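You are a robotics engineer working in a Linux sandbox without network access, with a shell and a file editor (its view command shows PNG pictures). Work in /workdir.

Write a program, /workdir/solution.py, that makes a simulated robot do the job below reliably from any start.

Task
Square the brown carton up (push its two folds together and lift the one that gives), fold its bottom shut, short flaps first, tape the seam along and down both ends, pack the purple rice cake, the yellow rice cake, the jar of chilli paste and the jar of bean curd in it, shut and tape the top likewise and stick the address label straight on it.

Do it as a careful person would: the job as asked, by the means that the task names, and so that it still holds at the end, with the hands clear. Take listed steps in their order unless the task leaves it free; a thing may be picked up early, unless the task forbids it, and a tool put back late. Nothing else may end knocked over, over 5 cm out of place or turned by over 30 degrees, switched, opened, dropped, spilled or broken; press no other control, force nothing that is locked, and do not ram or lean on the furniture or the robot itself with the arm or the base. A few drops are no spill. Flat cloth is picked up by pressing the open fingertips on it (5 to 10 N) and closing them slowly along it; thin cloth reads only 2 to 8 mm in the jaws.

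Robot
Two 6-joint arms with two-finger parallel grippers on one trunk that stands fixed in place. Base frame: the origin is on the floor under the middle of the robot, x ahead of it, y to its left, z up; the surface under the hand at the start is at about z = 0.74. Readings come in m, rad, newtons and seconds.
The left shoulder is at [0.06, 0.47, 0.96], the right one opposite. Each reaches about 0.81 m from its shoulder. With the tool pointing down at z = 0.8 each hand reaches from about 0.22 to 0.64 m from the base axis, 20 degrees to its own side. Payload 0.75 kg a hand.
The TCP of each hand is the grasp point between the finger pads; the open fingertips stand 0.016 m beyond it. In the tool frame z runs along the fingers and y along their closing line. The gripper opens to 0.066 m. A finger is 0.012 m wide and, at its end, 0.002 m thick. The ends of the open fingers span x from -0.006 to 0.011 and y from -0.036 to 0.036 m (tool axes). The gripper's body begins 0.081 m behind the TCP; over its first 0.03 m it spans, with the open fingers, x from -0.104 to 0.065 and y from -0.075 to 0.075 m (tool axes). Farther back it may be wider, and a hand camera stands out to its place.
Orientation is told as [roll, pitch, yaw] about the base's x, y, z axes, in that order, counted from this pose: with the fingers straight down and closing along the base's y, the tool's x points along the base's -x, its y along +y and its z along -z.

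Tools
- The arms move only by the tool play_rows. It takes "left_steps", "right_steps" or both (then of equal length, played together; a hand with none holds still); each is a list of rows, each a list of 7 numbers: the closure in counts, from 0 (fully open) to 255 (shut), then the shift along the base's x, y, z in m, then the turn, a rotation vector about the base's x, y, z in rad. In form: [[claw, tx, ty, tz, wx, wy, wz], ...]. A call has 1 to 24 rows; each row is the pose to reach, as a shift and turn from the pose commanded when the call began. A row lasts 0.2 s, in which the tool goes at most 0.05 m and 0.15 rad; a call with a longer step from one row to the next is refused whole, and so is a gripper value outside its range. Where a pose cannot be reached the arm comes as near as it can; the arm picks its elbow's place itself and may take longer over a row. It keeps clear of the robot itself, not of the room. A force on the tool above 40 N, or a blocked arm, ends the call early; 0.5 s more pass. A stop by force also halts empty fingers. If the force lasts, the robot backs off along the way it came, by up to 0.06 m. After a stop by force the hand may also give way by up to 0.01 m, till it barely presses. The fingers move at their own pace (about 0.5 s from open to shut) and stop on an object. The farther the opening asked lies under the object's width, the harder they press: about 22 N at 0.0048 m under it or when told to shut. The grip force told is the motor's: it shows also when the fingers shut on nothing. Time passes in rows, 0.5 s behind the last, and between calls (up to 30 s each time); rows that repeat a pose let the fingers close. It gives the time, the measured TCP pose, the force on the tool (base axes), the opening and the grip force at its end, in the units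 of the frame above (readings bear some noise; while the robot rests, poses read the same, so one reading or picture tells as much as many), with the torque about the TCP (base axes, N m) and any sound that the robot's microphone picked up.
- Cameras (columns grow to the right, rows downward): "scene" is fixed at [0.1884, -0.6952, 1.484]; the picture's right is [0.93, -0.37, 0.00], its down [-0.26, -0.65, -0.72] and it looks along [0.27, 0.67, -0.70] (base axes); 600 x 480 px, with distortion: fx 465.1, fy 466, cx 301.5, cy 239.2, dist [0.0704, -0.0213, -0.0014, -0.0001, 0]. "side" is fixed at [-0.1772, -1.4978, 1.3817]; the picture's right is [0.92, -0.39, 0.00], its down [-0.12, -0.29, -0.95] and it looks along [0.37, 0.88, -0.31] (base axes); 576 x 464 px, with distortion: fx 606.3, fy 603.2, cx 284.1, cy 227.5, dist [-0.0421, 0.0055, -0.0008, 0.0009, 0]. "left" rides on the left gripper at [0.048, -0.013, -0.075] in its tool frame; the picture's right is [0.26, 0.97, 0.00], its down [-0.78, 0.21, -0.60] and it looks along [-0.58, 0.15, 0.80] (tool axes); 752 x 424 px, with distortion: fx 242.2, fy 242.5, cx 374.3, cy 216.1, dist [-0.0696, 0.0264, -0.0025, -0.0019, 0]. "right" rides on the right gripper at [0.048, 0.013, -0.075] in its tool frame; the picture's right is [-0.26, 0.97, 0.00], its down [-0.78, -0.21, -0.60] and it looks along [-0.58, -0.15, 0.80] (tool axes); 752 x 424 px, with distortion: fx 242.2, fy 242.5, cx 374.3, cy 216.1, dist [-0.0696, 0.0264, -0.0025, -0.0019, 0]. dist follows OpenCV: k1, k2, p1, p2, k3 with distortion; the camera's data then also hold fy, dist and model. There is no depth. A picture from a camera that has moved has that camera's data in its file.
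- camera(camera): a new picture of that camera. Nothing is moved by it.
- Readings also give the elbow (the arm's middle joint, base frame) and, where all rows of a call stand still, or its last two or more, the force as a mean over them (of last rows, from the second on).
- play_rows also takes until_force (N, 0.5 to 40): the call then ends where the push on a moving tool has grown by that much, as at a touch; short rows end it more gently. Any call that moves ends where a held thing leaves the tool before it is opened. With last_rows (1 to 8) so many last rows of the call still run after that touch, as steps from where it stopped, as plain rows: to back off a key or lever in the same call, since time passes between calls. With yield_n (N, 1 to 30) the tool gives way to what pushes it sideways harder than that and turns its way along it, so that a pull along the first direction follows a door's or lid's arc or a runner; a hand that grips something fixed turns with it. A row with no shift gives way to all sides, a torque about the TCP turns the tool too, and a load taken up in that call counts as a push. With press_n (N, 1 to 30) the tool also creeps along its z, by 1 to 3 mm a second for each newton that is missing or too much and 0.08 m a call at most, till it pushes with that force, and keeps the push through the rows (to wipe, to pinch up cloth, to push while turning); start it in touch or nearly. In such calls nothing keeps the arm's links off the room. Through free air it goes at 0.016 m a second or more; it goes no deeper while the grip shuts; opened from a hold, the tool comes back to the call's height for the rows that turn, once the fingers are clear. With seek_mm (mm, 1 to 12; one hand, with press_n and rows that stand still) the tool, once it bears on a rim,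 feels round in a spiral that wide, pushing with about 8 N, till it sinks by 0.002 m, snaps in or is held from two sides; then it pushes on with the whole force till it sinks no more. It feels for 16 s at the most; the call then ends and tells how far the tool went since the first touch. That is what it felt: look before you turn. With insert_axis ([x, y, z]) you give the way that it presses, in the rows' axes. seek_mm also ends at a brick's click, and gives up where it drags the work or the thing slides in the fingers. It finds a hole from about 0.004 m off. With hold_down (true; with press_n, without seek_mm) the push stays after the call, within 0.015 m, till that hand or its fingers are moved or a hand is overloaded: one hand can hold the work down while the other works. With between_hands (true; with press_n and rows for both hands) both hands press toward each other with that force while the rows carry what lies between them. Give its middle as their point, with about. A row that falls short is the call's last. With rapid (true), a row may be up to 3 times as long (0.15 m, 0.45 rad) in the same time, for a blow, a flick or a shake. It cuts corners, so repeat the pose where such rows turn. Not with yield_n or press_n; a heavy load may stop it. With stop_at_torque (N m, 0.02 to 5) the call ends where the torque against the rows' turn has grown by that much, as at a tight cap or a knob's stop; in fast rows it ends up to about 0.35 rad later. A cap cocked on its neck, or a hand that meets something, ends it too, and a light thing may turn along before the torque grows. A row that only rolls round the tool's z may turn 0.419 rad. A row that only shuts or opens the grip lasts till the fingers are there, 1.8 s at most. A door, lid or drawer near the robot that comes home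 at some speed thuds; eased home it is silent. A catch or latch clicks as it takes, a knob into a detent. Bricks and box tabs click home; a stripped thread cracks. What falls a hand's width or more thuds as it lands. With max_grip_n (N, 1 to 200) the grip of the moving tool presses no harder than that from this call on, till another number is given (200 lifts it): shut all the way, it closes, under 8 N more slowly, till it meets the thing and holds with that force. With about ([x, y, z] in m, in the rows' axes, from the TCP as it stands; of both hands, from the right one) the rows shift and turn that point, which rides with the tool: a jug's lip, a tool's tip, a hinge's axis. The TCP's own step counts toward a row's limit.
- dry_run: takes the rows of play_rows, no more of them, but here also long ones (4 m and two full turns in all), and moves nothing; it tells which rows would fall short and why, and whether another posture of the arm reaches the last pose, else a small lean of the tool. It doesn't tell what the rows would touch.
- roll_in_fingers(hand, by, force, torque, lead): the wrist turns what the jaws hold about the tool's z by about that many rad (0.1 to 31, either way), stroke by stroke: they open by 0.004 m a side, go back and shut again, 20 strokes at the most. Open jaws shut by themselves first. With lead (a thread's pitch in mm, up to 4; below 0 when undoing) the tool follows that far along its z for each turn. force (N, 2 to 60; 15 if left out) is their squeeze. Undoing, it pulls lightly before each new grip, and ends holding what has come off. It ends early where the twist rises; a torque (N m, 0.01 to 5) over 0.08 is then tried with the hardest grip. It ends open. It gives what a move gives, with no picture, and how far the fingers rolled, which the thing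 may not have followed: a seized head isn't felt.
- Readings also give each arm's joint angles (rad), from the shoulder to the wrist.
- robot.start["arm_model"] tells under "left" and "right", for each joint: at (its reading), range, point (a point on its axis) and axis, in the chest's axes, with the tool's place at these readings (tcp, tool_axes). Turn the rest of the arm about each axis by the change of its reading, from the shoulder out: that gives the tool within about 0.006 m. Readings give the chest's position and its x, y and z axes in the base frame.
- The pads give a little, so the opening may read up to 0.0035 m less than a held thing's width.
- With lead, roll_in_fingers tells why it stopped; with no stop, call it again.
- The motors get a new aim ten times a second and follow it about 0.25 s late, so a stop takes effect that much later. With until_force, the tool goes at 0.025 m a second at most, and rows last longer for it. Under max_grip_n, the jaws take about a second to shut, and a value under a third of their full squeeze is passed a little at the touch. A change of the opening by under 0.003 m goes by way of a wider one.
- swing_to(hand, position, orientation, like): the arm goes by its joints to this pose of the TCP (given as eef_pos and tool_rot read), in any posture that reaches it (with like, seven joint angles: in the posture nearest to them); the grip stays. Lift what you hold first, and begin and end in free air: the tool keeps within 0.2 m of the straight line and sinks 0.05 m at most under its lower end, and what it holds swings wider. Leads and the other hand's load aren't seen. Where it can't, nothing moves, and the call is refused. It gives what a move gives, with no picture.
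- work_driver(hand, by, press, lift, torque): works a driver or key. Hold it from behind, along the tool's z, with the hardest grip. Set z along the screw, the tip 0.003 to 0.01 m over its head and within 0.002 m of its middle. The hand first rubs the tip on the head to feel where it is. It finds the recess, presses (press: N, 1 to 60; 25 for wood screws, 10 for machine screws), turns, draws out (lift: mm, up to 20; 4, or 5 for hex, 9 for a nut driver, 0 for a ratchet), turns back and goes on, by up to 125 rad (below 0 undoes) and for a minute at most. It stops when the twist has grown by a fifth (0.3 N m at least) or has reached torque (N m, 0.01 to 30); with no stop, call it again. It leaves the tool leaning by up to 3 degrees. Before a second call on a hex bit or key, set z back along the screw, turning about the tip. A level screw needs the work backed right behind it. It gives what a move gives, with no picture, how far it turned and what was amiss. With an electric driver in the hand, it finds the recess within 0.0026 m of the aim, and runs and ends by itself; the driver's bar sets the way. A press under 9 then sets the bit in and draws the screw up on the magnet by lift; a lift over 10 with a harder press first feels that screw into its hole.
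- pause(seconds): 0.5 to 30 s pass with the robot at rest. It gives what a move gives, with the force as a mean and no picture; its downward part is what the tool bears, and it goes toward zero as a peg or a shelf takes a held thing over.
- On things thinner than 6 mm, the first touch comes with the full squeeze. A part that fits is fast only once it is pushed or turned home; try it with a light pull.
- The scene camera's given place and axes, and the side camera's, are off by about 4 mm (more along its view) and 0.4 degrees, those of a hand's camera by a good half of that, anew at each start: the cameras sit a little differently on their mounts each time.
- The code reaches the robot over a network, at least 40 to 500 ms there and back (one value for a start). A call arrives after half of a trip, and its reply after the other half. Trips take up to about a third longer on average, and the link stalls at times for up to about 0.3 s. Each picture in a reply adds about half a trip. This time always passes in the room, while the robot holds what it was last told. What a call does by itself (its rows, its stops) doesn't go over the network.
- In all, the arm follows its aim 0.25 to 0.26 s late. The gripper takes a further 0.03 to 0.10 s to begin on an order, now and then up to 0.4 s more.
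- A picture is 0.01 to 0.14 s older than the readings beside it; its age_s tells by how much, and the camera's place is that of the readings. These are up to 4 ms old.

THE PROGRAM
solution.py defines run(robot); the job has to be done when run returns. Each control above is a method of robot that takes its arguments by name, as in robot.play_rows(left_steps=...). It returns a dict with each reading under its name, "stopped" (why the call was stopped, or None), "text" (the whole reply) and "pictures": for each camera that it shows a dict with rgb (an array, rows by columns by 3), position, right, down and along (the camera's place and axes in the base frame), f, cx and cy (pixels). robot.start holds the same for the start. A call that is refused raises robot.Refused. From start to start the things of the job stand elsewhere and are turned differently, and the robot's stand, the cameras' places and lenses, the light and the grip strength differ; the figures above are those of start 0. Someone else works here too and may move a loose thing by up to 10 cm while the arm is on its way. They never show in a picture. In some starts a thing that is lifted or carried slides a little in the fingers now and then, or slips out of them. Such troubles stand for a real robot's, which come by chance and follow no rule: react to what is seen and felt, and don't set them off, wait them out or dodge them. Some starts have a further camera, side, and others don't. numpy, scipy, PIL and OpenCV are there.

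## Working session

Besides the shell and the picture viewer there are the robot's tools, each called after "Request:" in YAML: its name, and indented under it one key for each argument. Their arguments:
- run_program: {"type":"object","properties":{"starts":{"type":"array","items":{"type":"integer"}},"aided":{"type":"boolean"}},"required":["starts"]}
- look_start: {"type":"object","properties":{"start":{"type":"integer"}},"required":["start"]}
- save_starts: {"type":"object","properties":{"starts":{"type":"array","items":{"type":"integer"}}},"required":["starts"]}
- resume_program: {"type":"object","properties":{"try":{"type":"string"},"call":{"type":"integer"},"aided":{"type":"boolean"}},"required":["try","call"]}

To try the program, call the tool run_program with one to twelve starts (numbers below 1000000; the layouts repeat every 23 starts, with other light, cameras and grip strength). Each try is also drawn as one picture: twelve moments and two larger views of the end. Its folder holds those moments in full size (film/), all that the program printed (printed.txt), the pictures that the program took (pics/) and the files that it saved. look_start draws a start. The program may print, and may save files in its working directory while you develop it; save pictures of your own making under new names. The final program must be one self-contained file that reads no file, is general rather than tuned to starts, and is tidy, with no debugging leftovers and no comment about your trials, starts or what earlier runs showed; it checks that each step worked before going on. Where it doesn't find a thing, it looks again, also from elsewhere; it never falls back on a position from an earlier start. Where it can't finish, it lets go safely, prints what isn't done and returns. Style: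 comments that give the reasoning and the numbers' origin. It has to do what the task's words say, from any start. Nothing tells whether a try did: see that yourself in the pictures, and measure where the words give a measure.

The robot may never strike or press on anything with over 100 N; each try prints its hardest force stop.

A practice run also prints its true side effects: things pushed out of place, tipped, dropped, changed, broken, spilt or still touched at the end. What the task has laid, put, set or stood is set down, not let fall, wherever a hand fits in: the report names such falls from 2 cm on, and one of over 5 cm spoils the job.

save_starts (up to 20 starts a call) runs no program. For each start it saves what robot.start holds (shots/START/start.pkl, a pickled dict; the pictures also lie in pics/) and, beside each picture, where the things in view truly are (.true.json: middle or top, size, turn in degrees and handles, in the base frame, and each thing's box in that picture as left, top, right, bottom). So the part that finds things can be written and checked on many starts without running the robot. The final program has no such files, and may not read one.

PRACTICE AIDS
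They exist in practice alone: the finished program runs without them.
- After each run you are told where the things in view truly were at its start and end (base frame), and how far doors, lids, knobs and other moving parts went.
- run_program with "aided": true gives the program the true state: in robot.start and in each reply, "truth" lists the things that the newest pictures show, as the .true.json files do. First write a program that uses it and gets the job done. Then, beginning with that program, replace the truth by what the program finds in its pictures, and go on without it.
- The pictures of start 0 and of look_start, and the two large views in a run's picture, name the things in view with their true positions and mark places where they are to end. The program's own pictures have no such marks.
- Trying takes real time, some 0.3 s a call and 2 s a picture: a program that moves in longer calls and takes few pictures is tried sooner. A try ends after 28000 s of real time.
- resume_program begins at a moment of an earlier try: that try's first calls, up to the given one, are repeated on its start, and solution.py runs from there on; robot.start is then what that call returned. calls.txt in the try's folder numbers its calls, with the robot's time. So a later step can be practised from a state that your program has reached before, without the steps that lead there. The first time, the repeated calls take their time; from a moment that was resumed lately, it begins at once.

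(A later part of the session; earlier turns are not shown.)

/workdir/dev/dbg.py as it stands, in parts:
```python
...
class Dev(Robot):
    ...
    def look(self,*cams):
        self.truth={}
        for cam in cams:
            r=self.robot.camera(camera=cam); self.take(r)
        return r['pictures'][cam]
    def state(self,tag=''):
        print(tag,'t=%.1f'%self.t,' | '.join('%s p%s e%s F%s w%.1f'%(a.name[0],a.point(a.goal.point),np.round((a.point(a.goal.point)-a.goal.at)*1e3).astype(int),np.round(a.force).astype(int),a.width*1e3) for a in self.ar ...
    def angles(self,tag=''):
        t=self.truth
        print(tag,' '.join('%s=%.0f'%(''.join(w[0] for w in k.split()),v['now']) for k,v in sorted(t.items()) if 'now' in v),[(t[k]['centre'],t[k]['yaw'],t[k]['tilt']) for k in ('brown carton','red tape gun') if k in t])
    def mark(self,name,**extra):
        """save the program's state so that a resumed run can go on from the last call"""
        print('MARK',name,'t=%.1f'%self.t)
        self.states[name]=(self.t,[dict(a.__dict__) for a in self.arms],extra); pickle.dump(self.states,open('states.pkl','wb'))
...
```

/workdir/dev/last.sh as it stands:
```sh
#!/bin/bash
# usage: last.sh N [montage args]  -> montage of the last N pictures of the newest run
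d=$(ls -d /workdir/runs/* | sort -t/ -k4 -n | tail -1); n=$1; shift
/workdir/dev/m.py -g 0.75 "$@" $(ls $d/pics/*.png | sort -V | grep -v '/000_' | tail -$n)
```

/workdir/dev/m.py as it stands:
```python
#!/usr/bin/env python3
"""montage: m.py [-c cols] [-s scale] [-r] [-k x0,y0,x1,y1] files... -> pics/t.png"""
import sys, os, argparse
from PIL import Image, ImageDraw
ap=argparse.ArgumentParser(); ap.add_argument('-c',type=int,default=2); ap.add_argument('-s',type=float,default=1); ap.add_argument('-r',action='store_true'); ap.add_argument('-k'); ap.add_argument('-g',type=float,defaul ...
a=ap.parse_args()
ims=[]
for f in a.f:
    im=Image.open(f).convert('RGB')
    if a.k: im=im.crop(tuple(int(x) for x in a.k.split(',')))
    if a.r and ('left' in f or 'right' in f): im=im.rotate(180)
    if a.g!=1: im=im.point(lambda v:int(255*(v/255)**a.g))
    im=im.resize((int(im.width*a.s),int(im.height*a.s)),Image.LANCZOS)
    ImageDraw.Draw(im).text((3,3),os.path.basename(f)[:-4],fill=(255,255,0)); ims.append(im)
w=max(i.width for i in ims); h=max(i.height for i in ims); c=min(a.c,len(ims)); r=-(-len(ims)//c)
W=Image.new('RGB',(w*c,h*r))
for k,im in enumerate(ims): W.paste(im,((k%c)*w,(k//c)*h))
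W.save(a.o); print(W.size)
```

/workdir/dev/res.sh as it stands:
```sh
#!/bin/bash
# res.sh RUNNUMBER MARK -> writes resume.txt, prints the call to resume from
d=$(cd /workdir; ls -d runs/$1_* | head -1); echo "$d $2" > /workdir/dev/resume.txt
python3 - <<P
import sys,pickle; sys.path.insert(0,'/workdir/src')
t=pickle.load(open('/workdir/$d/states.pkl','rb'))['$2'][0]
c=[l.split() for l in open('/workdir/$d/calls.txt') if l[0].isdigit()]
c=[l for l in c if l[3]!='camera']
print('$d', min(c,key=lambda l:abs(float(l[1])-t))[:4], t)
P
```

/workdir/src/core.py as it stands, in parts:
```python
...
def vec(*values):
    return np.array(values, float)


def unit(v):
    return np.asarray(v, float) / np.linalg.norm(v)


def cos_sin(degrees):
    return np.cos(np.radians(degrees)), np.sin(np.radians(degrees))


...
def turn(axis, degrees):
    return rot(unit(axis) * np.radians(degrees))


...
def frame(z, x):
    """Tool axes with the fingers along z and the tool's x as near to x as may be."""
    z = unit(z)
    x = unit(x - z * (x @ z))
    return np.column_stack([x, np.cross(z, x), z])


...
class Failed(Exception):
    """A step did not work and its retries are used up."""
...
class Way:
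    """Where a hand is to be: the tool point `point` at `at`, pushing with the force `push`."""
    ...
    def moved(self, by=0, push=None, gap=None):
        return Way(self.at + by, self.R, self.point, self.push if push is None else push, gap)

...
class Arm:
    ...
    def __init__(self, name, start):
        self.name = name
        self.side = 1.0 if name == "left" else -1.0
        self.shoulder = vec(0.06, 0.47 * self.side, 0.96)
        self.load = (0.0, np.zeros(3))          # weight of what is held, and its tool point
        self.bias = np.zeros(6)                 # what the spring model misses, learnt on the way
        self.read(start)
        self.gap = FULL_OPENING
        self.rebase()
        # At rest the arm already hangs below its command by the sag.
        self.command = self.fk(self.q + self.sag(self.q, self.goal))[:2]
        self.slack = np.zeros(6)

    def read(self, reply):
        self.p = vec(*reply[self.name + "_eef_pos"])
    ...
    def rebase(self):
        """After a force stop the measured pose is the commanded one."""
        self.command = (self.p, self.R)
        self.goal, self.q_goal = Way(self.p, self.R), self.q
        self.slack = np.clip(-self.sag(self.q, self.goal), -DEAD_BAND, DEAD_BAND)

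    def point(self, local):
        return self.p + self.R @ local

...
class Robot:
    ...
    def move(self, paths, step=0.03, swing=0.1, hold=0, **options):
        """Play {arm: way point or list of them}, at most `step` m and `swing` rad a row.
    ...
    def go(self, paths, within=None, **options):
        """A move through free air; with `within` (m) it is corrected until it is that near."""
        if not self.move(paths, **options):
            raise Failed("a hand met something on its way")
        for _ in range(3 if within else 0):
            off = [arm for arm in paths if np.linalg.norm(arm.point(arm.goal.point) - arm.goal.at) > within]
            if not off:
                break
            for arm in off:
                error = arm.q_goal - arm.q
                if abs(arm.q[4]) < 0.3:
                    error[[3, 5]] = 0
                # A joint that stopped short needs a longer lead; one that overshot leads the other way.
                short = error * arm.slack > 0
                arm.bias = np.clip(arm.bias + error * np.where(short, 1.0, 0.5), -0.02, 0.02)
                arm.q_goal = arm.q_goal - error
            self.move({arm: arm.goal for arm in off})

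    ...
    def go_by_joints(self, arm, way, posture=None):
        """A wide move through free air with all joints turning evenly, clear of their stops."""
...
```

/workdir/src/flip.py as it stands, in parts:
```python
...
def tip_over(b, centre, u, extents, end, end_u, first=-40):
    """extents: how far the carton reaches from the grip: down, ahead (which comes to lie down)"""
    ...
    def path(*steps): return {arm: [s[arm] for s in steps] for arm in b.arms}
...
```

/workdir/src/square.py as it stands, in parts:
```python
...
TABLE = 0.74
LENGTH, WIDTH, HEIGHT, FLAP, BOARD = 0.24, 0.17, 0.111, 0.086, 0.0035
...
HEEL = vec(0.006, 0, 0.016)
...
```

View /workdir/pics/t.png

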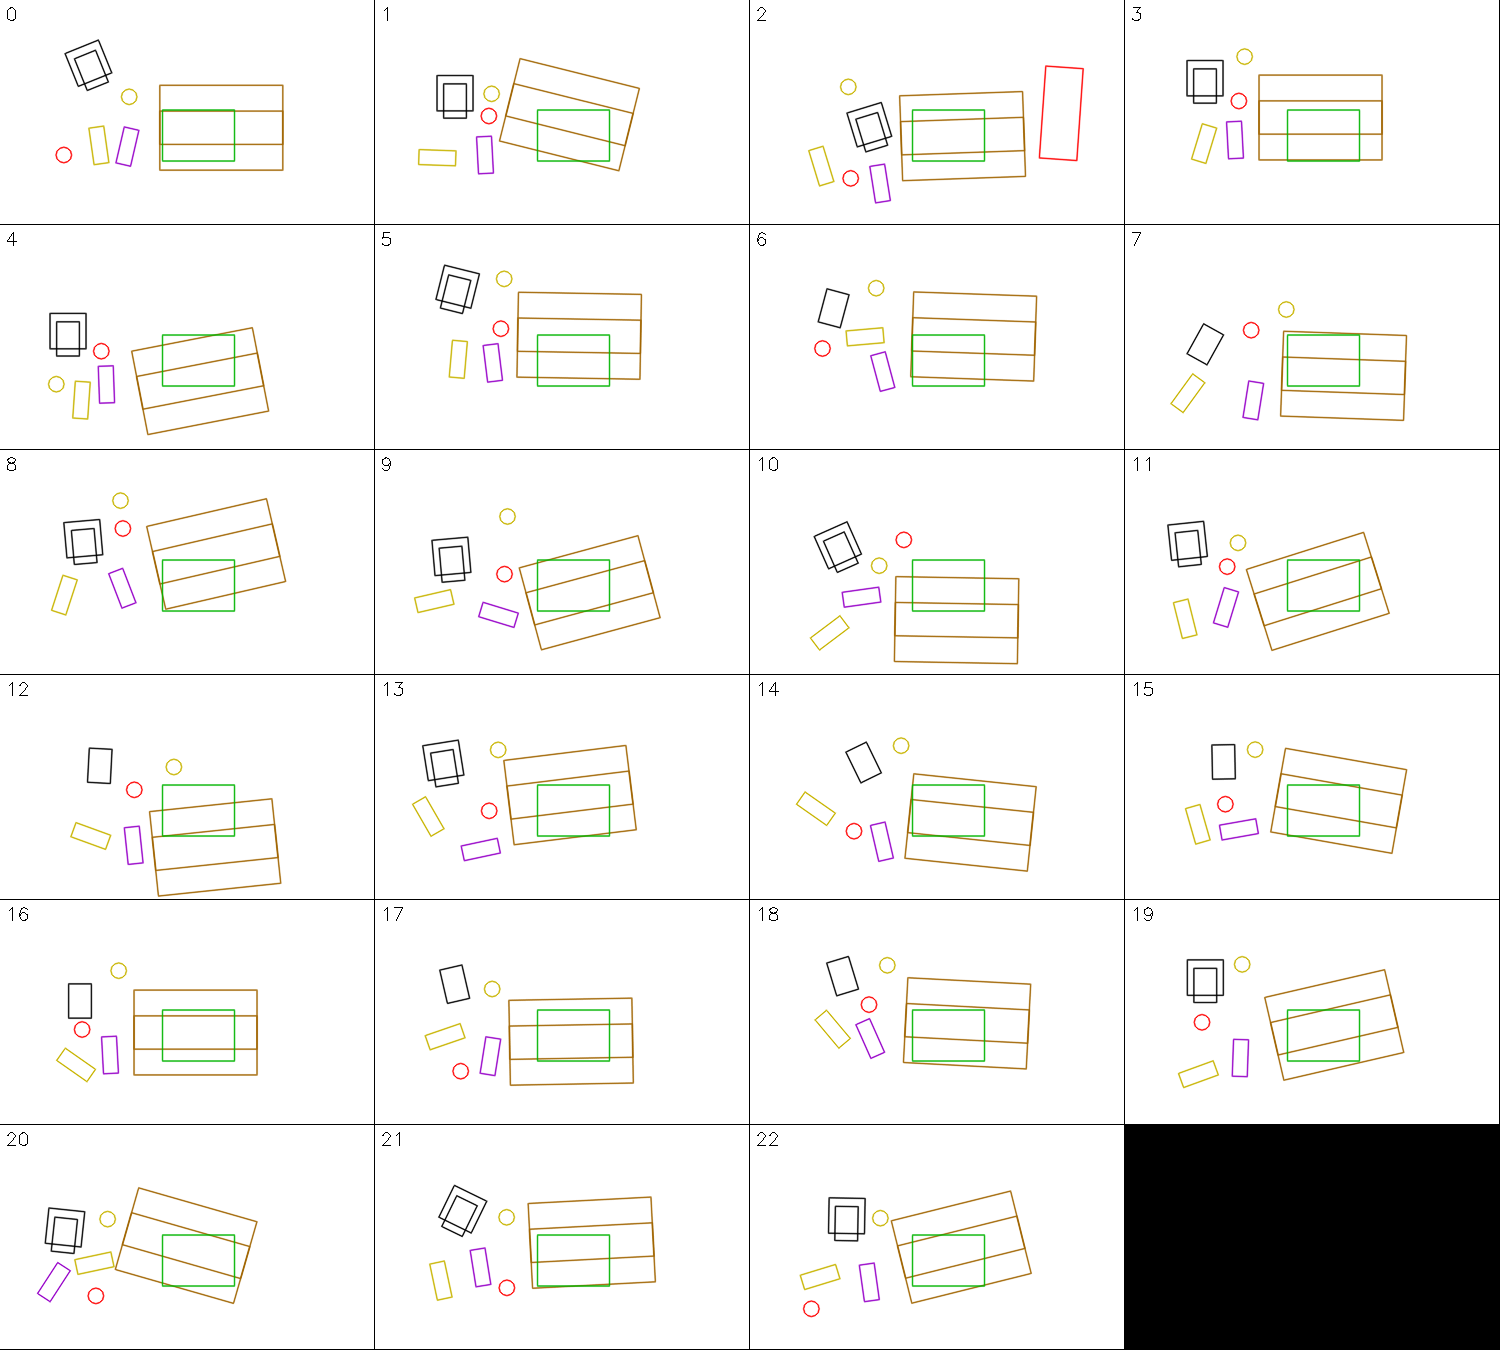

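```bash
cd /workdir; cut -c1-200 runs/022*/printed.txt; cut -c1-200 runs/023*/printed.txt; cat dev/steps.py
```

```text
table t=9.9 l p[0.408 0.118 0.742] e[-2  1  0] F[-1  0  4] w29.3 | r p[ 0.409 -0.317  0.745] e[-1  0  0] F[1 2 2] w29.7
raised t=11.5 l p[0.407 0.118 0.742] e[-3  1  0] F[0 0 2] w29.8 | r p[ 0.41  -0.317  0.751] e[0 0 0] F[ 0  0 -2] w30.0
closed t=18.7 l p[0.419 0.105 0.741] e[ 9 12  0] F[-2  5  6] w29.9 | r p[ 0.413 -0.297  0.752] e[ 3 -4  1] F[-3 -5  1] w30.0
span 0.40163190191843345 0.006220554196328387
7 t=19.7 l p[0.418 0.103 0.741] e[-1 -2  0] F[3 5 6] w29.9 | r p[ 0.414 -0.298  0.752] e[ 1 -1  1] F[-2 -8  2] w30.0
-0.0006089270682067549
9 t=20.9 l p[0.419 0.103 0.741] e[ 0 -2  0] F[2 6 5] w29.9 | r p[ 0.414 -0.296  0.772] e[1 0 0] F[ -1 -10  -2] w30.0
-0.001093360804314325
14 t=21.9 l p[0.418 0.103 0.741] e[-1 -2  0] F[ 1 11  4] w30.1 | r p[ 0.414 -0.292  0.788] e[0 3 2] F[ -2 -12  -1] w30.0
-0.00414505402195442
19 t=22.9 l p[0.419 0.103 0.741] e[ 0 -2  0] F[ 2 17  3] w30.1 | r p[ 0.413 -0.288  0.801] e[0 5 4] F[ -1 -17   1] w30.0
-0.006230881881066075
 bw=161 ftf=0 lbf=0 ltf=0 lw=19 rbf=-0 rtf=-0 rw=19 [([0.41, -0.011, 0.742], -91.0, 0), ([0.424, -0.427, 0.769], 10.0, 0)]
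MARK cracked t=22.9
25 t=24.4 l p[0.418 0.103 0.742] e[-1 -1  0] F[1 2 3] w30.1 | r p[ 0.415 -0.282  0.818] e[ 2 -1  1] F[ 0 -5 -2] w30.0
35 t=25.5 l p[0.42  0.102 0.741] e[1 7 0] F[-8 14  9] w28.9 | r p[ 0.414 -0.278  0.842] e[ 1 -2 -1] F[ 0 -6  0] w30.0
45 t=26.7 l p[0.431 0.083 0.742] e[12 18  0] F[-7 19 14] w29.4 | r p[ 0.413 -0.287  0.865] e[ 0  0 -1] F[ 0 -4 -2] w30.0
 bbf=0 bw=150 ftf=0 lbf=0 ltf=0 lw=30 rbf=-0 rtf=-0 rw=30 [([0.421, -0.033, 0.752], -91.0, 5)]
55 t=28.4 l p[0.44  0.042 0.743] e[21 17  2] F[-4 15 11] w29.5 | r p[ 0.412 -0.302  0.885] e[-2  3  0] F[ 0 -2  0] w30.0
65 t=29.4 l p[0.428 0.012 0.745] e[9 7 3] F[ 0 10 12] w29.9 | r p[ 0.411 -0.299  0.898] e[-3  0 -2] F[ 0 -3 -1] w30.0
 bbf=0 bw=117 ftf=0 lbf=0 ltf=0 lw=63 rbf=-0 rtf=-0 rw=63 [([0.421, -0.105, 0.743], -91.0, 1)]
75 t=30.8 l p[0.427 0.011 0.745] e[8 7 4] F[0 8 9] w29.9 | r p[ 0.414 -0.273  0.909] e[ 0 -2 -1] F[-2 -4  4] w30.0
88 t=32.1 l p[0.426 0.011 0.745] e[7 7 4] F[-2 11 13] w30.1 | r p[ 0.414 -0.233  0.917] e[1 0 2] F[-2 -3  8] w30.0
 bbf=0 btf=0 bw=92 lbf=0 ltf=0 lw=88 rbf=-0 rtf=-0 rw=88 [([0.421, -0.107, 0.745], -91.0, 2)]
MARK up t=32.1
98 t=35.2 l p[0.418 0.117 0.826] e[-1  3 -5] F[ 3 -1 -2] w30.0 | r p[ 0.414 -0.201  0.917] e[1 3 3] F[-2 -2 11] w30.1
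108 t=36.4 l p[0.417 0.117 0.826] e[-2  3 -5] F[ 2  0 -3] w30.0 | r p[ 0.414 -0.17   0.912] e[1 4 4] F[-1  0 11] w29.9
118 t=37.6 l p[0.417 0.117 0.826] e[-2  3 -5] F[ 2  0 -2] w30.0 | r p[ 0.415 -0.143  0.901] e[2 4 5] F[-1  2  9] w29.8
over bbf=0 btf=0 bw=62 lbf=0 ltf=0 lw=118 rbf=-0 rtf=-0 rw=118 [([0.42, -0.106, 0.742], -91.0, 0)]
105 t=39.1 l p[0.417 0.117 0.826] e[-2  3 -5] F[ 2 -2 -2] w30.0 | r p[ 0.411 -0.179  0.911] e[-2  4  2] F[3 2 3] w29.8
92 t=40.5 l p[0.417 0.117 0.826] e[-2  3 -5] F[ 2 -1 -2] w30.0 | r p[ 0.411 -0.219  0.918] e[-2  2  2] F[4 2 4] w29.7
released bbf=0 btf=0 bw=127 ltf=0 lw=53 rbf=-0 rtf=-0 rw=53 [([0.416, -0.114, 0.742], -90.0, 0)]
MARK squared t=41.5
118 t=37.9 l p[0.419 0.204 0.993] e[ 0 -1  2] F[ 0 -1 -1] w30.2 | r p[ 0.415 -0.14   0.899] e[2 2 3] F[0 0 7] w29.7
58 t=62.7 l p[0.421 0.205 0.998] e[2 0 6] F[1 0 0] w30.2 | r p[ 0.413 -0.308  0.894] e[-1  4  5] F[3 0 2] w30.0
 bbf=0 btf=0 bw=120 fbf=0 rbf=-0 rtf=-0 rw=60 [([0.418, -0.107, 0.742], -91.0, 0), ([0.424, -0.427, 0.769], 10.0, 0)]
88 t=65.2 l p[0.421 0.205 0.997] e[2 0 6] F[ 1  0 -1] w30.2 | r p[ 0.411 -0.229  0.912] e[-2 -1 -3] F[-3 -2  1] w29.7
 bbf=0 btf=0 bw=104 fbf=0 lw=76 rbf=-0 rtf=-0 rw=76 [([0.419, -0.071, 0.742], -91.0, 0), ([0.424, -0.427, 0.769], 10.0, 0)]
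128 t=68.3 l p[0.421 0.205 0.998] e[2 0 6] F[ 1  0 -1] w30.2 | r p[ 0.414 -0.117  0.878] e[ 1  0 -1] F[-2 -1  2] w29.7
138 t=69.5 l p[0.421 0.205 0.998] e[2 0 6] F[1 0 0] w30.2 | r p[ 0.413 -0.097  0.859] e[ 0 -1 -1] F[-3 -3  0] w29.7
148 t=70.7 l p[0.421 0.205 0.998] e[2 1 7] F[0 0 0] w30.2 | r p[ 0.422 -0.077  0.855] e[ 9  1 19] F[-5 -9 19] w30.3
158 t=71.9 l p[0.421 0.205 0.998] e[2 1 7] F[ 1 -1 -1] w30.2 | r p[ 0.432 -0.058  0.855] e[19  6 46] F[ -8 -14  32] w30.5
   ! 72.9 stopped in row 3 (right hand): the force on the tool passed its limit 
165 t=72.9 l p[0.422 0.218 1.009] e[0 0 0] F[1 0 1] w30.2 | r p[ 0.432 -0.068  0.858] e[0 0 0] F[3 2 1] w29.8
over bbf=0 btf=0 bw=45 fbf=0 ftf=0 lw=135 rbf=0 rtf=0 rw=135 [([0.436, -0.031, 0.742], -92.0, 0)]
115 t=76.8 l p[0.421 0.218 1.009] e[-1  1  0] F[ 0  1 -2] w30.2 | r p[ 0.413 -0.145  0.918] e[-1  6 18] F[3 2 0] w29.8
88 t=79.2 l p[0.421 0.218 1.009] e[-1  1  0] F[0 0 0] w30.2 | r p[ 0.413 -0.225  0.934] e[ 0  3 19] F[2 2 0] w29.8
released bbf=0 bw=91 lbf=0 ltf=0 lw=89 rbf=0 rtf=0 rw=89 [([0.436, -0.018, 0.742], -92.0, 0), ([0.424, -0.427, 0.769], 10.0, 0)]
released bbf=0 btf=0 bw=91 lbf=0 ltf=0 lw=89 rbf=0 rtf=0 rw=89 [([0.436, -0.018, 0.742], -92.0, 0)]
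MARK squared t=80.2
from lib import *
TABLE=0.74
def touch(b,h,d,dist=0.04,force=4):
    return b.play(**{h:(b.aim[h][0]+np.asarray(d)*dist,None)},step=0.004,until_force=force)
def square(b,L,u,over=120):
    v=np.cross(Z,u); Rf=L+u*0.41
    def RL(t): c,s=cs(t); return frame_zx(u*s-Z*c,-u)
    c,s=cs(20); RR=frame(-u*s-Z*c,-u)
    tl=vec(-0.006,0,0.016); tr=vec(0,-0.033,0.016)
    b.go(left=at(L-u*0.02+Z*0.12,RL(15),tl)+(claw(0.04),), right=at(Rf+u*0.012+Z*0.12,RR,tr)+(OPEN,))
    b.play(left=at(L-u*0.02+Z*0.015,RL(15),tl), right=at(Rf+u*0.012+Z*0.015,RR,tr)); b.state('low')
    for h in HANDS: touch(b,h,-Z); b.state(h)
    b.sync()
    for k in range(16):
        b.play(left=(b.aim['left'][0]+u*0.004,None), right=(b.aim['right'][0]-u*0.004,None))
        if (b.force['right']-b.force['left'])@u/2>8: break
    b.state('push')
    # fold places as felt
    L0=b.p['left']+b.R['left']@tl; R0=b.p['right']+b.R['right']@tr
    preL=b.aim['left'][0]-b.p['left']; preR=b.aim['right'][0]-b.p['right']; print('tips',L0,R0,preL,preR)
    b.play(right=(b.aim['right'][0]+Z*0.06,None),step=0.012); b.state('lift')
    b.play(left=(b.aim['left'][0]+u*0.008+Z*0.003,None), right=(b.aim['right'][0]-u*0.010+Z*0.01,None),step=0.003); b.state('crack')
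    b.look('left'); b.angles()
    def poses(th,slide,pre,lift):
        c,s=cs(th); tilt=np.interp(th,[25,85],[15,50])
        return dict(left=at(L0+u*(slide+pre)+Z*0.002,RL(tilt),tl), right=at(R0+u*(slide-0.17*(1-c)-pre)+Z*(0.17*s+lift),RR,tr))
    for th,sl,pre,lift in ((30,0.015,0.008,0.008),(45,0.04,0.005,0.006),(60,0.07,0.004,0.004),(75,0.10,0.004,0.0),(88,0.11,0.004,-0.004)):
        b.play(**poses(th,sl,pre,lift),step=0.012); b.state(th)
        if th in (45,75,88): b.look('side'); b.angles()
    touch(b,'right',-Z,0.03,5); b.state('down'); b.look('side'); b.angles()
    b.play(right=(b.aim['right'][0]-Z*0.004,None))
    b.play(left=(b.p['left']-u*0.09+Z*0.08,None),step=0.03); b.state('left away'); b.look('left'); b.angles()
    top=b.aim['right'][0]
    def arc(th): c,s=cs(th); return (top+u*0.17*(c-cs(88)[0])+Z*0.17*(s-1),None)
    b.play(right=[arc(t) for t in np.linspace(92,over,6)],step=0.012); b.state('over'); b.look('side'); b.angles()
    b.play(right=[arc(t) for t in np.linspace(over,95,4)],step=0.012)
    b.play(right=(b.aim['right'][0]+Z*0.04+u*0.02,None)); b.look('side'); b.angles('released'); b.look('left'); b.angles()
```

```bash
cd /workdir; dev/m.py -g 0.75 -c 3 -k 120,60,520,400 runs/024*/pics/040_side.png runs/024*/pics/056_side.png runs/024*/pics/060_side.png runs/024*/pics/075_side.png runs/024*/pics/078_side.png runs/024*/pics/081_side.png
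```

```text
(1200, 680)
```

View /workdir/pics/t.png

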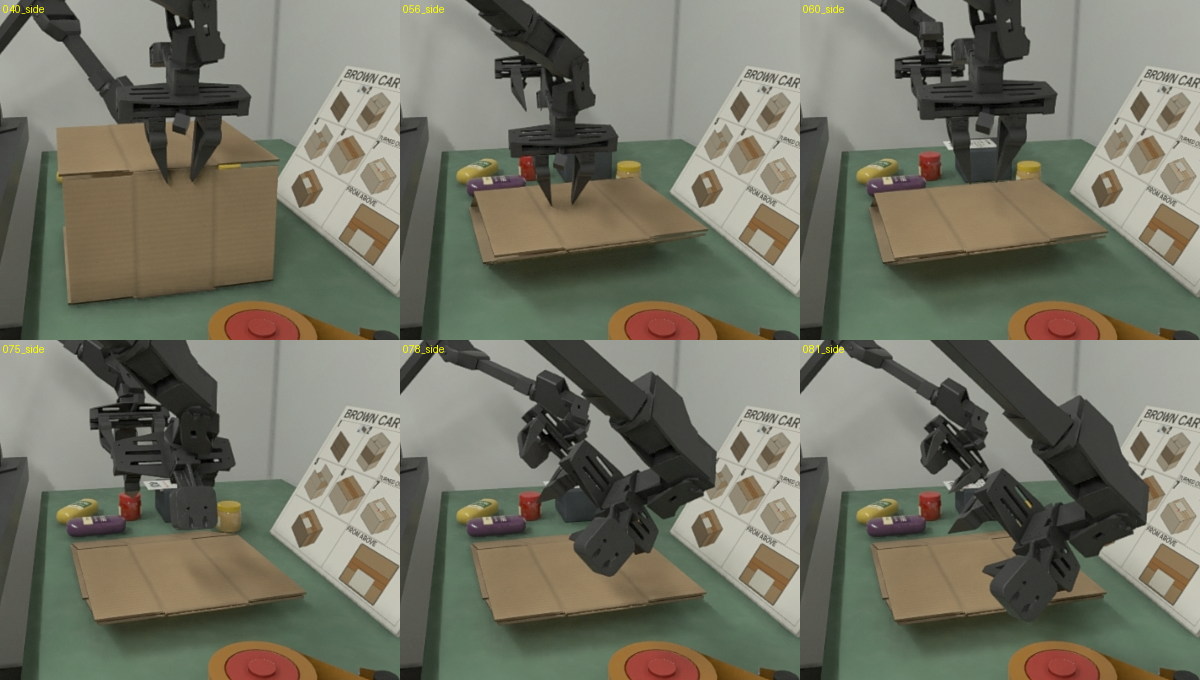

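```bash
cd /workdir; cat > solution.py <<'E'
import sys; sys.path.insert(0,'/workdir/dev')
from dbg import *
from flip import *
def run(robot):
    b=Dev(robot); b.look('scene','side')
    c=b.truth['brown carton']; u=turn(Z,c['yaw'])@X
    b.go({b.right: b.right.goal.moved(Z*0.03+u*0.03)})
    tip_over(b,vec(*c['centre'][:2],0.8285),u,(0.0885,0.1415),vec(0.40,-0.11,0),-Y); b.look('scene','side'); b.mark('upside')
    for k,t in b.truth.items():
        if 'flap' in k or 'wall' in k or k in('inside','brown carton'): print(k,{a:t[a] for a in t if a in('centre','pivot','now','top','yaw')})
E
dev/res.sh 023 squared; tail -3 runs/023*/calls.txt
```

```text
runs/023_start16 ['49', '80.2', 's', 'play_rows'] 80.2
50 80.3 s camera
51 100.9 s pause
52 101.0 s camera
```

Request:
resume_program:
  try: "023_start16"
  call: 49
  aided: true

```text
start 16: the program ran to its end; ended at 111 s after 21 calls; force stops 1, the hardest at 40 N; side effects: none; picture: runs/025_start16/film.png
truly, at the start (base frame, m): brown carton middle [0.41, -0.015, 0.742], turned -90.0 degrees; purple rice cake middle [0.335, 0.185, 0.758], turned -87.0 degrees; brown carton inside top [0.36, -0.015, 0.828], turned -90.0 degrees; yellow rice cake middle [0.302, 0.298, 0.758], turned -35.0 degrees; jar of chilli paste middle [0.42, 0.278, 0.769], turned 174.0 degrees; jar of bean curd middle [0.616, 0.156, 0.769], turned 180.0 degrees; address label middle [0.515, 0.285, 0.815], turned -90.0 degrees; brown carton left bottom flap middle [0.315, 0.02, 0.749], turned to 0.0 degrees (shut 90.0, open 0.0); brown carton front bottom flap middle [0.311, -0.015, 0.742], turned to 0.0 degrees (shut 90.0, open 0.0); brown carton left wall middle [0.41, 0.02, 0.749], turned to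 2.0 degrees (shut 90.0, open 0.0); brown carton back bottom flap middle [0.311, -0.185, 0.752], turned to 0.0 degrees (shut 90.0, open 0.0); brown carton back wall middle [0.41, -0.185, 0.752], turned to 178.0 degrees (shut 90.0, open 0.0); brown carton left top flap middle [0.505, 0.02, 0.749], turned to 0.0 degrees (shut 90.0, open 0.0); brown carton front top flap middle [0.509, -0.015, 0.742], turned to 0.0 degrees (shut 90.0, open 0.0); brown carton right bottom flap middle [0.315, -0.22, 0.745], turned to -0.0 degrees (shut 90.0, open 0.0); brown carton right wall middle [0.41, -0.22, 0.745], turned to 2.0 degrees (shut 90.0, open 0.0)
truly, at the end (base frame, m): brown carton middle [0.389, -0.114, 0.742], turned -90.0 degrees; purple rice cake middle [0.335, 0.185, 0.758], turned -87.0 degrees; yellow rice cake middle [0.302, 0.298, 0.758], turned -35.0 degrees; jar of chilli paste middle [0.42, 0.278, 0.769], turned 174.0 degrees; jar of bean curd middle [0.616, 0.156, 0.769], turned 180.0 degrees; address label middle [0.515, 0.285, 0.815], turned -90.0 degrees; brown carton right wall middle [0.388, -0.237, 0.829], turned to 89.1 degrees (shut 90.0, open 0.0); brown carton left wall middle [0.39, 0.007, 0.829], turned to 89.1 degrees (shut 90.0, open 0.0); brown carton left top flap middle [0.485, 0.006, 0.829], turned to 0.0 degrees (shut 90.0, open 0.0); brown carton right top flap middle [0.483, -0.237, 0.828], turned to 0.0 degrees (shut 90.0, open 0.0); brown carton right bottom flap middle [0.293, -0.236, 0.828], turned to 0.0 degrees (shut 90.0, open 0.0); brown carton left bottom flap middle [0.295, 0.008, 0.829], turned to 0.0 degrees (shut 90.0, open 0.0); brown carton back wall middle [0.389, -0.116, 0.915], turned to 90.9 degrees (shut 90.0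, open 0.0); brown carton back top flap middle [0.488, -0.117, 0.915], turned to 0.0 degrees (shut 90.0, open 0.0); brown carton back bottom flap middle [0.29, -0.115, 0.915], turned to 0.0 degrees (shut 90.0, open 0.0); red tape gun middle [0.424, -0.427, 0.769], turned 10.0 degrees
truly, parts that move: brown carton left bottom flap turns from 90 (shut) to 0 (open) degrees: 0 at the start, 0 to 0 on the way, 0 at the end; brown carton front bottom flap turns from 90 (shut) to 0 (open) degrees: 0 at the start, 0 to 0.5 on the way, 0.5 at the end; brown carton left wall turns from 90 (shut) to 0 (open) degrees: 2 at the start, 2 to 135.1 on the way, 89.1 at the end; brown carton back bottom flap turns from 90 (shut) to 0 (open) degrees: 0 at the start, 0 to 0 on the way, 0 at the end; brown carton back wall turns from 90 (shut) to 0 (open) degrees: 178 at the start, 45 to 178 on the way, 90.9 at the end; brown carton left top flap turns from 90 (shut) to 0 (open) degrees: 0 at the start, 0 to 0 on the way, 0 at the end; brown carton front top flap turns from 90 (shut) to 0 (open) degrees: 0 at the start, 0 to 0.2 on the way, 0.2 at the end; brown carton right bottom flap turns from 90 (shut) to 0 (open) degrees: -0 at the start, -0 to -0 on the way, 0 at the end
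near t=99.1 l p[0.44  0.115 0.828] e[-1  2  0] F[-1  1  1] w65.8 | r p[ 0.431 -0.154  0.835] e[ 0 -5  6] F[-1  0  1] w66.2
clamped t=100.5 l p[0.443 0.109 0.829] e[3 3 1] F[0 8 1] w65.8 | r p[ 0.435 -0.148  0.836] e[ 3 -6  7] F[-1 -8 -1] w66.2
out 0.004718645017377374
mid t=104.0 l p[0.419 0.068 0.919] e[-4 -1  2] F[-3  7  0] w65.8 | r p[ 0.412 -0.184  0.924] e[-5  3  7] F[-3 -7  0] w66.1
 bbf=0 btf=0 bw=82 lbf=0 ltf=0 lw=98 rbf=0 rtf=0 rw=98 [([0.46, -0.066, 0.794], -90.0, 19)]
turned t=107.7 l p[0.399 0.018 0.904] e[-1  0  5] F[-4  8  0] w65.8 | r p[ 0.395 -0.232  0.914] e[-5  7 15] F[-4 -6  0] w66.2
 bbf=0 btf=0 bw=82 lbf=0 ltf=0 lw=98 rbf=0 rtf=0 rw=98 [([0.396, -0.113, 0.758], -91.0, 6)]
down t=109.2 l p[0.398 0.019 0.885] e[-2  0  3] F[1 5 0] w65.8 | r p[ 0.397 -0.233  0.901] e[-3  5 20] F[ 2 -4  4] w65.6
 bbf=0 btf=0 bw=91 lbf=0 ltf=0 lw=89 rbf=0 rtf=0 rw=89 [([0.389, -0.114, 0.742], -90.0, 0)]
MARK upside t=111.0
brown carton {'centre': [0.389, -0.114, 0.742], 'yaw': -90.0}
inside {'top': [0.339, -0.113, 0.828], 'yaw': -90.0}
right wall {'centre': [0.388, -0.237, 0.829], 'pivot': [0.388, -0.234, 0.743], 'now': 89.1}
left wall {'centre': [0.39, 0.007, 0.829], 'pivot': [0.39, 0.004, 0.914], 'now': 89.1}
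left top flap {'centre': [0.485, 0.006, 0.829], 'pivot': [0.442, 0.007, 0.829], 'now': 0.0}
right top flap {'centre': [0.483, -0.237, 0.828], 'pivot': [0.44, -0.237, 0.828], 'now': 0.0}
right bottom flap {'centre': [0.293, -0.236, 0.828], 'pivot': [0.336, -0.236, 0.828], 'now': 0.0}
left bottom flap {'centre': [0.295, 0.008, 0.829], 'pivot': [0.338, 0.007, 0.829], 'now': 0.0}
back wall {'centre': [0.389, -0.116, 0.915], 'pivot': [0.388, -0.236, 0.913], 'now': 90.9}
back top flap {'centre': [0.488, -0.117, 0.915], 'pivot': [0.444, -0.116, 0.915], 'now': 0.0}
back bottom flap {'centre': [0.29, -0.115, 0.915], 'pivot': [0.333, -0.116, 0.915], 'now': 0.0}
```

```bash
cd /workdir; dev/last.sh 6 -c 3 -k 100,40,540,420
```

```text
(1320, 760)
```

View /workdir/pics/t.png

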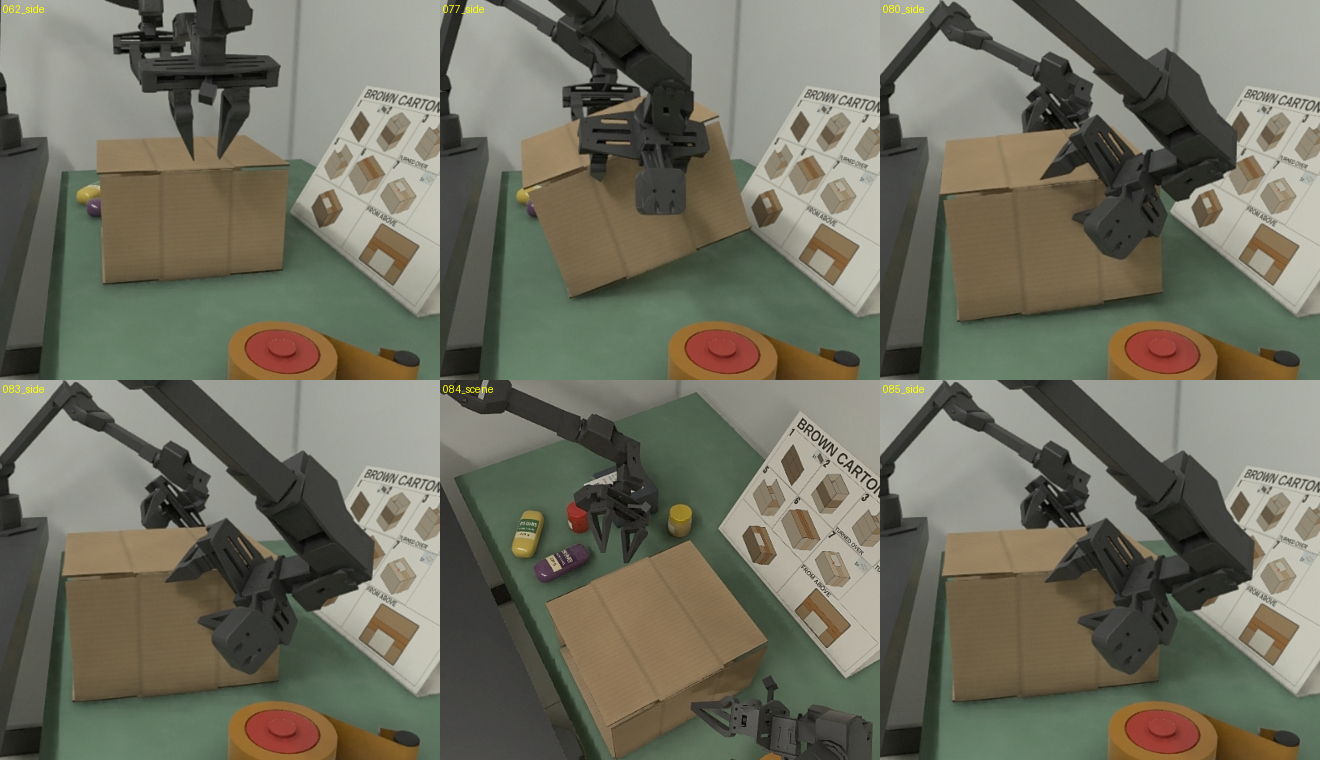

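```bash
cd /workdir; python3 - <<'E'
s=open('src/core.py').read()
s=s.replace('''        self.slack = np.zeros(6)

    def read''','''        self.slack, self.adrift = np.zeros(6), False

    def read''')
s=s.replace('''        """After a force stop the measured pose is the commanded one."""
        self.command = (self.p, self.R)
''','''        """After a stop the command lies near the measured pose; the next free move tells how near."""
        self.command, self.adrift = (self.p, self.R), True
''')
s=s.replace('''            raise Failed("a hand met something on its way")
''','''            raise Failed("a hand met something on its way")
        for arm in paths:
            if arm.adrift:
                p, R = arm.command
                arm.command, arm.adrift = (p + arm.p - arm.goal.p, arm.R @ arm.goal.R.T @ R), False
                self.move({arm: arm.goal})
''')
open('src/core.py','w').write(s)
E
cat > src/flip.py <<'E'
from square import *

def clamp_axes(arm, u, roll, slope=42):
    c, s = cos_sin(roll)
    n = -Z * c - np.cross(Z, u) * s
    c, s = cos_sin(slope)
    return frame(u * arm.side * c + n * s, -n)

def tip_over(b, centre, u, extents, end, end_u, first=-40, force=7):
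    """centre: of the grip; extents: how far the carton reaches from the grip: down, ahead (which comes to lie down)"""
    below, ahead = extents
    def ways(at, u, roll, out, force):
        return {arm: Way(at - u * arm.side * (LENGTH / 2 + BOARD + out), clamp_axes(arm, u, roll), HEEL, u * arm.side * force, 0.0) for arm in b.arms}
    def path(*steps): return {arm: [s[arm] for s in steps] for arm in b.arms}
    for arm, way in ways(centre + Z * 0.09, u, first, 0.06, 0).items():
        b.go_by_joints(arm, way)
    b.go(path(ways(centre, u, first, 0.025, 0), ways(centre, u, first, 0.012, 0)), within=0.002); b.state('near')
    b.move(path(ways(centre, u, first, 0, 0), ways(centre, u, first, 0, force)), step=0.005); b.state('clamped')
    out = ((b.right.point(HEEL) - b.left.point(HEEL)) @ u - LENGTH) / 2 - BOARD; print('out', out)
    steps = []
    for t in np.linspace(0, 1, 10):
        c, s = cos_sin(90 * t)
        at = (centre + (end - centre) * t) * vec(1, 1, 0) + Z * (TABLE + below * c + ahead * s + 0.012 * min(1, 3 * t))
        steps.append(ways(at, unit(u + (end_u - u) * t), first + 90 * t, out, force))
    b.move(path(*steps[:5]), step=0.012, swing=0.07); b.state('mid'); b.look('side'); b.angles()
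    b.move(path(*steps[5:]), step=0.012, swing=0.07); b.state('turned'); b.look('side'); b.angles()
    down = end * vec(1, 1, 0) + Z * (TABLE + ahead)
    b.move(ways(down, end_u, first + 90, out, force), step=0.006); b.state('down')
    b.move(path(ways(down, end_u, first + 90, out, 0), ways(down, end_u, first + 90, 0.03, 0)), step=0.008)
    b.look('side'); b.angles()
E
cat > solution.py <<'E'
import sys; sys.path.insert(0,'/workdir/dev')
from dbg import *
from flip import *
def run(robot):
    b=Dev(robot); b.look('scene','side')
    c=b.truth['brown carton']; u=turn(Z,c['yaw'])@X; v=np.cross(Z,u)
    for a in b.arms: a.adrift=True
    b.go({b.right: b.right.goal.moved(Z*0.03+u*0.03), b.left:b.left.goal.moved(Z*0.01)}); b.state('sync')
    tip_over(b,vec(*c['centre'][:2],0.8285)-v*0.035,u,(0.0885,0.1765),vec(0.40,-0.11,0),-Y); b.look('scene','side'); b.mark('upside')
    for k,t in b.truth.items():
        if 'flap' in k or 'wall' in k or k in('inside','brown carton'): print(k,{a:t[a] for a in t if a in('centre','pivot','now','top','yaw')})
E
```

```text
(no output)
```

Request:
resume_program:
  try: "023_start16"
  call: 49
  aided: true

```text
start 16: the program ran to its end; ended at 111 s after 21 calls; force stops 0; side effects: none; picture: runs/026_start16/film.png
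truly, at the start (base frame, m): brown carton middle [0.41, -0.015, 0.742], turned -90.0 degrees; purple rice cake middle [0.335, 0.185, 0.758], turned -87.0 degrees; brown carton inside top [0.36, -0.015, 0.828], turned -90.0 degrees; yellow rice cake middle [0.302, 0.298, 0.758], turned -35.0 degrees; jar of chilli paste middle [0.42, 0.278, 0.769], turned 174.0 degrees; jar of bean curd middle [0.616, 0.156, 0.769], turned 180.0 degrees; address label middle [0.515, 0.285, 0.815], turned -90.0 degrees; brown carton left bottom flap middle [0.315, 0.02, 0.749], turned to 0.0 degrees (shut 90.0, open 0.0); brown carton front bottom flap middle [0.311, -0.015, 0.742], turned to 0.0 degrees (shut 90.0, open 0.0); brown carton left wall middle [0.41, 0.02, 0.749], turned to 2.0 degrees (shut 90.0, open 0.0); brown carton back bottom flap middle [0.311, -0.185, 0.752], turned to 0.0 degrees (shut 90.0, open 0.0); brown carton back wall middle [0.41, -0.185, 0.752], turned to 178.0 degrees (shut 90.0, open 0.0); brown carton left top flap middle [0.505, 0.02, 0.749], turned to 0.0 degrees (shut 90.0, open 0.0); brown carton front top flap middle [0.509, -0.015, 0.742], turned to 0.0 degrees (shut 90.0, open 0.0); brown carton right bottom flap middle [0.315, -0.22, 0.745], turned to -0.0 degrees (shut 90.0, open 0.0); brown carton right wall middle [0.41, -0.22, 0.745], turned to 2.0 degrees (shut 90.0, open 0.0)
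truly, at the end (base frame, m): brown carton middle [0.403, -0.044, 0.742], turned -69.0 degrees; purple rice cake middle [0.335, 0.185, 0.758], turned -87.0 degrees; yellow rice cake middle [0.302, 0.298, 0.758], turned -35.0 degrees; jar of chilli paste middle [0.42, 0.278, 0.769], turned 174.0 degrees; jar of bean curd middle [0.616, 0.156, 0.769], turned 180.0 degrees; address label middle [0.515, 0.285, 0.815], turned -90.0 degrees; brown carton left wall middle [0.369, 0.043, 0.824], turned to 70.2 degrees (shut 90.0, open 0.0); brown carton left top flap middle [0.458, 0.077, 0.824], turned to 0.0 degrees (shut 90.0, open 0.0); brown carton right bottom flap middle [0.367, -0.217, 0.823], turned to 1.3 degrees (shut 90.0, open 0.0); brown carton right wall middle [0.456, -0.184, 0.823], turned to 70.2 degrees (shut 90.0, open 0.0); brown carton back bottom flap middle [0.331, -0.133, 0.905], turned to 0.2 degrees (shut 90.0, open 0.0); brown carton back wall middle [0.423, -0.097, 0.906], turned to 109.8 degrees (shut 90.0, open 0.0); brown carton back top flap middle [0.515, -0.062, 0.905], turned to 0.1 degrees (shut 90.0, open 0.0); brown carton left bottom flap middle [0.281, 0.009, 0.824], turned to 0.0 degrees (shut 90.0, open 0.0); red tape gun middle [0.424, -0.427, 0.769], turned 10.0 degrees; brown carton right top flap middle [0.545, -0.151, 0.823], turned to 0.0 degrees (shut 90.0, open 0.0)
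truly, parts that move: brown carton left bottom flap turns from 90 (shut) to 0 (open) degrees: 0 at the start, 0 to 0 on the way, 0 at the end; brown carton front bottom flap turns from 90 (shut) to 0 (open) degrees: 0 at the start, 0 to 0.5 on the way, 0.5 at the end; brown carton left wall turns from 90 (shut) to 0 (open) degrees: 2 at the start, 2 to 89.2 on the way, 70.2 at the end; brown carton back bottom flap turns from 90 (shut) to 0 (open) degrees: 0 at the start, 0 to 0.2 on the way, 0.2 at the end; brown carton back wall turns from 90 (shut) to 0 (open) degrees: 178 at the start, 90.8 to 178 on the way, 109.8 at the end; brown carton left top flap turns from 90 (shut) to 0 (open) degrees: 0 at the start, 0 to 0 on the way, 0 at the end; brown carton front top flap turns from 90 (shut) to 0 (open) degrees: 0 at the start, 0 to 1 on the way, 1 at the end; brown carton right bottom flap turns from 90 (shut) to 0 (open) degrees: -0 at the start, -0 to 1.7 on the way, 1.3 at the end
sync t=83.0 l p[0.424 0.216 1.027] e[ 2 -2  8] F[ 3 -1  0] w29.8 | r p[ 0.414 -0.278  0.983] e[2 0 7] F[2 2 0] w30.3
near t=98.7 l p[0.405 0.117 0.829] e[-1 -1  0] F[-1  0  0] w0.3 | r p[ 0.395 -0.152  0.829] e[-1  0  0] F[ 2  1 -3] w0.0
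clamped t=100.3 l p[0.406 0.106 0.831] e[1 0 2] F[-1  4  1] w0.3 | r p[ 0.396 -0.137  0.831] e[-1  3  2] F[-1 -4  0] w0.0
out -0.0016445164315660008
mid t=103.6 l p[0.393 0.054 0.938] e[-10  -9   4] F[-2  3 -1] w0.3 | r p[ 0.392 -0.174  0.935] e[-7  6  2] F[-2 -2  0] w0.0
 bbf=0 bw=118 fbf=0 lbf=0 ltf=0 lw=62 rbf=2 rtf=0 rw=62 [([0.38, -0.028, 0.832], -80.0, 35)]
turned t=107.4 l p[0.387 0.002 0.934] e[-13 -10   5] F[-4  3  1] w0.3 | r p[ 0.394 -0.224  0.931] e[-6  8  3] F[-3 -1  0] w0.0
 bbf=0 bw=122 fbf=0 lbf=0 ltf=0 lw=58 rbf=2 rtf=0 rw=58 [([0.361, -0.06, 0.824], -71.0, 38)]
down t=108.7 l p[0.388 0.001 0.922] e[-12 -11   6] F[1 0 1] w0.3 | r p[ 0.394 -0.224  0.918] e[-6  7  2] F[ 0 -1  0] w0.0
 bbf=0 btf=0 bw=110 lbf=0 ltf=0 lw=70 rbf=1 rtf=0 rw=70 [([0.403, -0.044, 0.742], -69.0, 0), ([0.424, -0.427, 0.769], 10.0, 0)]
MARK upside t=110.5
brown carton {'centre': [0.403, -0.044, 0.742], 'yaw': -69.0}
left wall {'centre': [0.369, 0.043, 0.824], 'pivot': [0.38, 0.015, 0.904], 'now': 70.2}
left top flap {'centre': [0.458, 0.077, 0.824], 'pivot': [0.418, 0.062, 0.824], 'now': 0.0}
right bottom flap {'centre': [0.367, -0.217, 0.823], 'pivot': [0.408, -0.203, 0.823], 'now': 1.3}
right wall {'centre': [0.456, -0.184, 0.823], 'pivot': [0.445, -0.156, 0.743], 'now': 70.2}
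back bottom flap {'centre': [0.331, -0.133, 0.905], 'pivot': [0.371, -0.117, 0.906], 'now': 0.2}
back wall {'centre': [0.423, -0.097, 0.906], 'pivot': [0.466, -0.209, 0.904], 'now': 109.8}
back top flap {'centre': [0.515, -0.062, 0.905], 'pivot': [0.475, -0.078, 0.906], 'now': 0.1}
left bottom flap {'centre': [0.281, 0.009, 0.824], 'pivot': [0.321, 0.025, 0.824], 'now': 0.0}
right top flap {'centre': [0.545, -0.151, 0.823], 'pivot': [0.504, -0.166, 0.823], 'now': 0.0}
```

```bash
cd /workdir; dev/last.sh 5 -c 3 -k 100,40,540,420
```

```text
(1320, 760)
```

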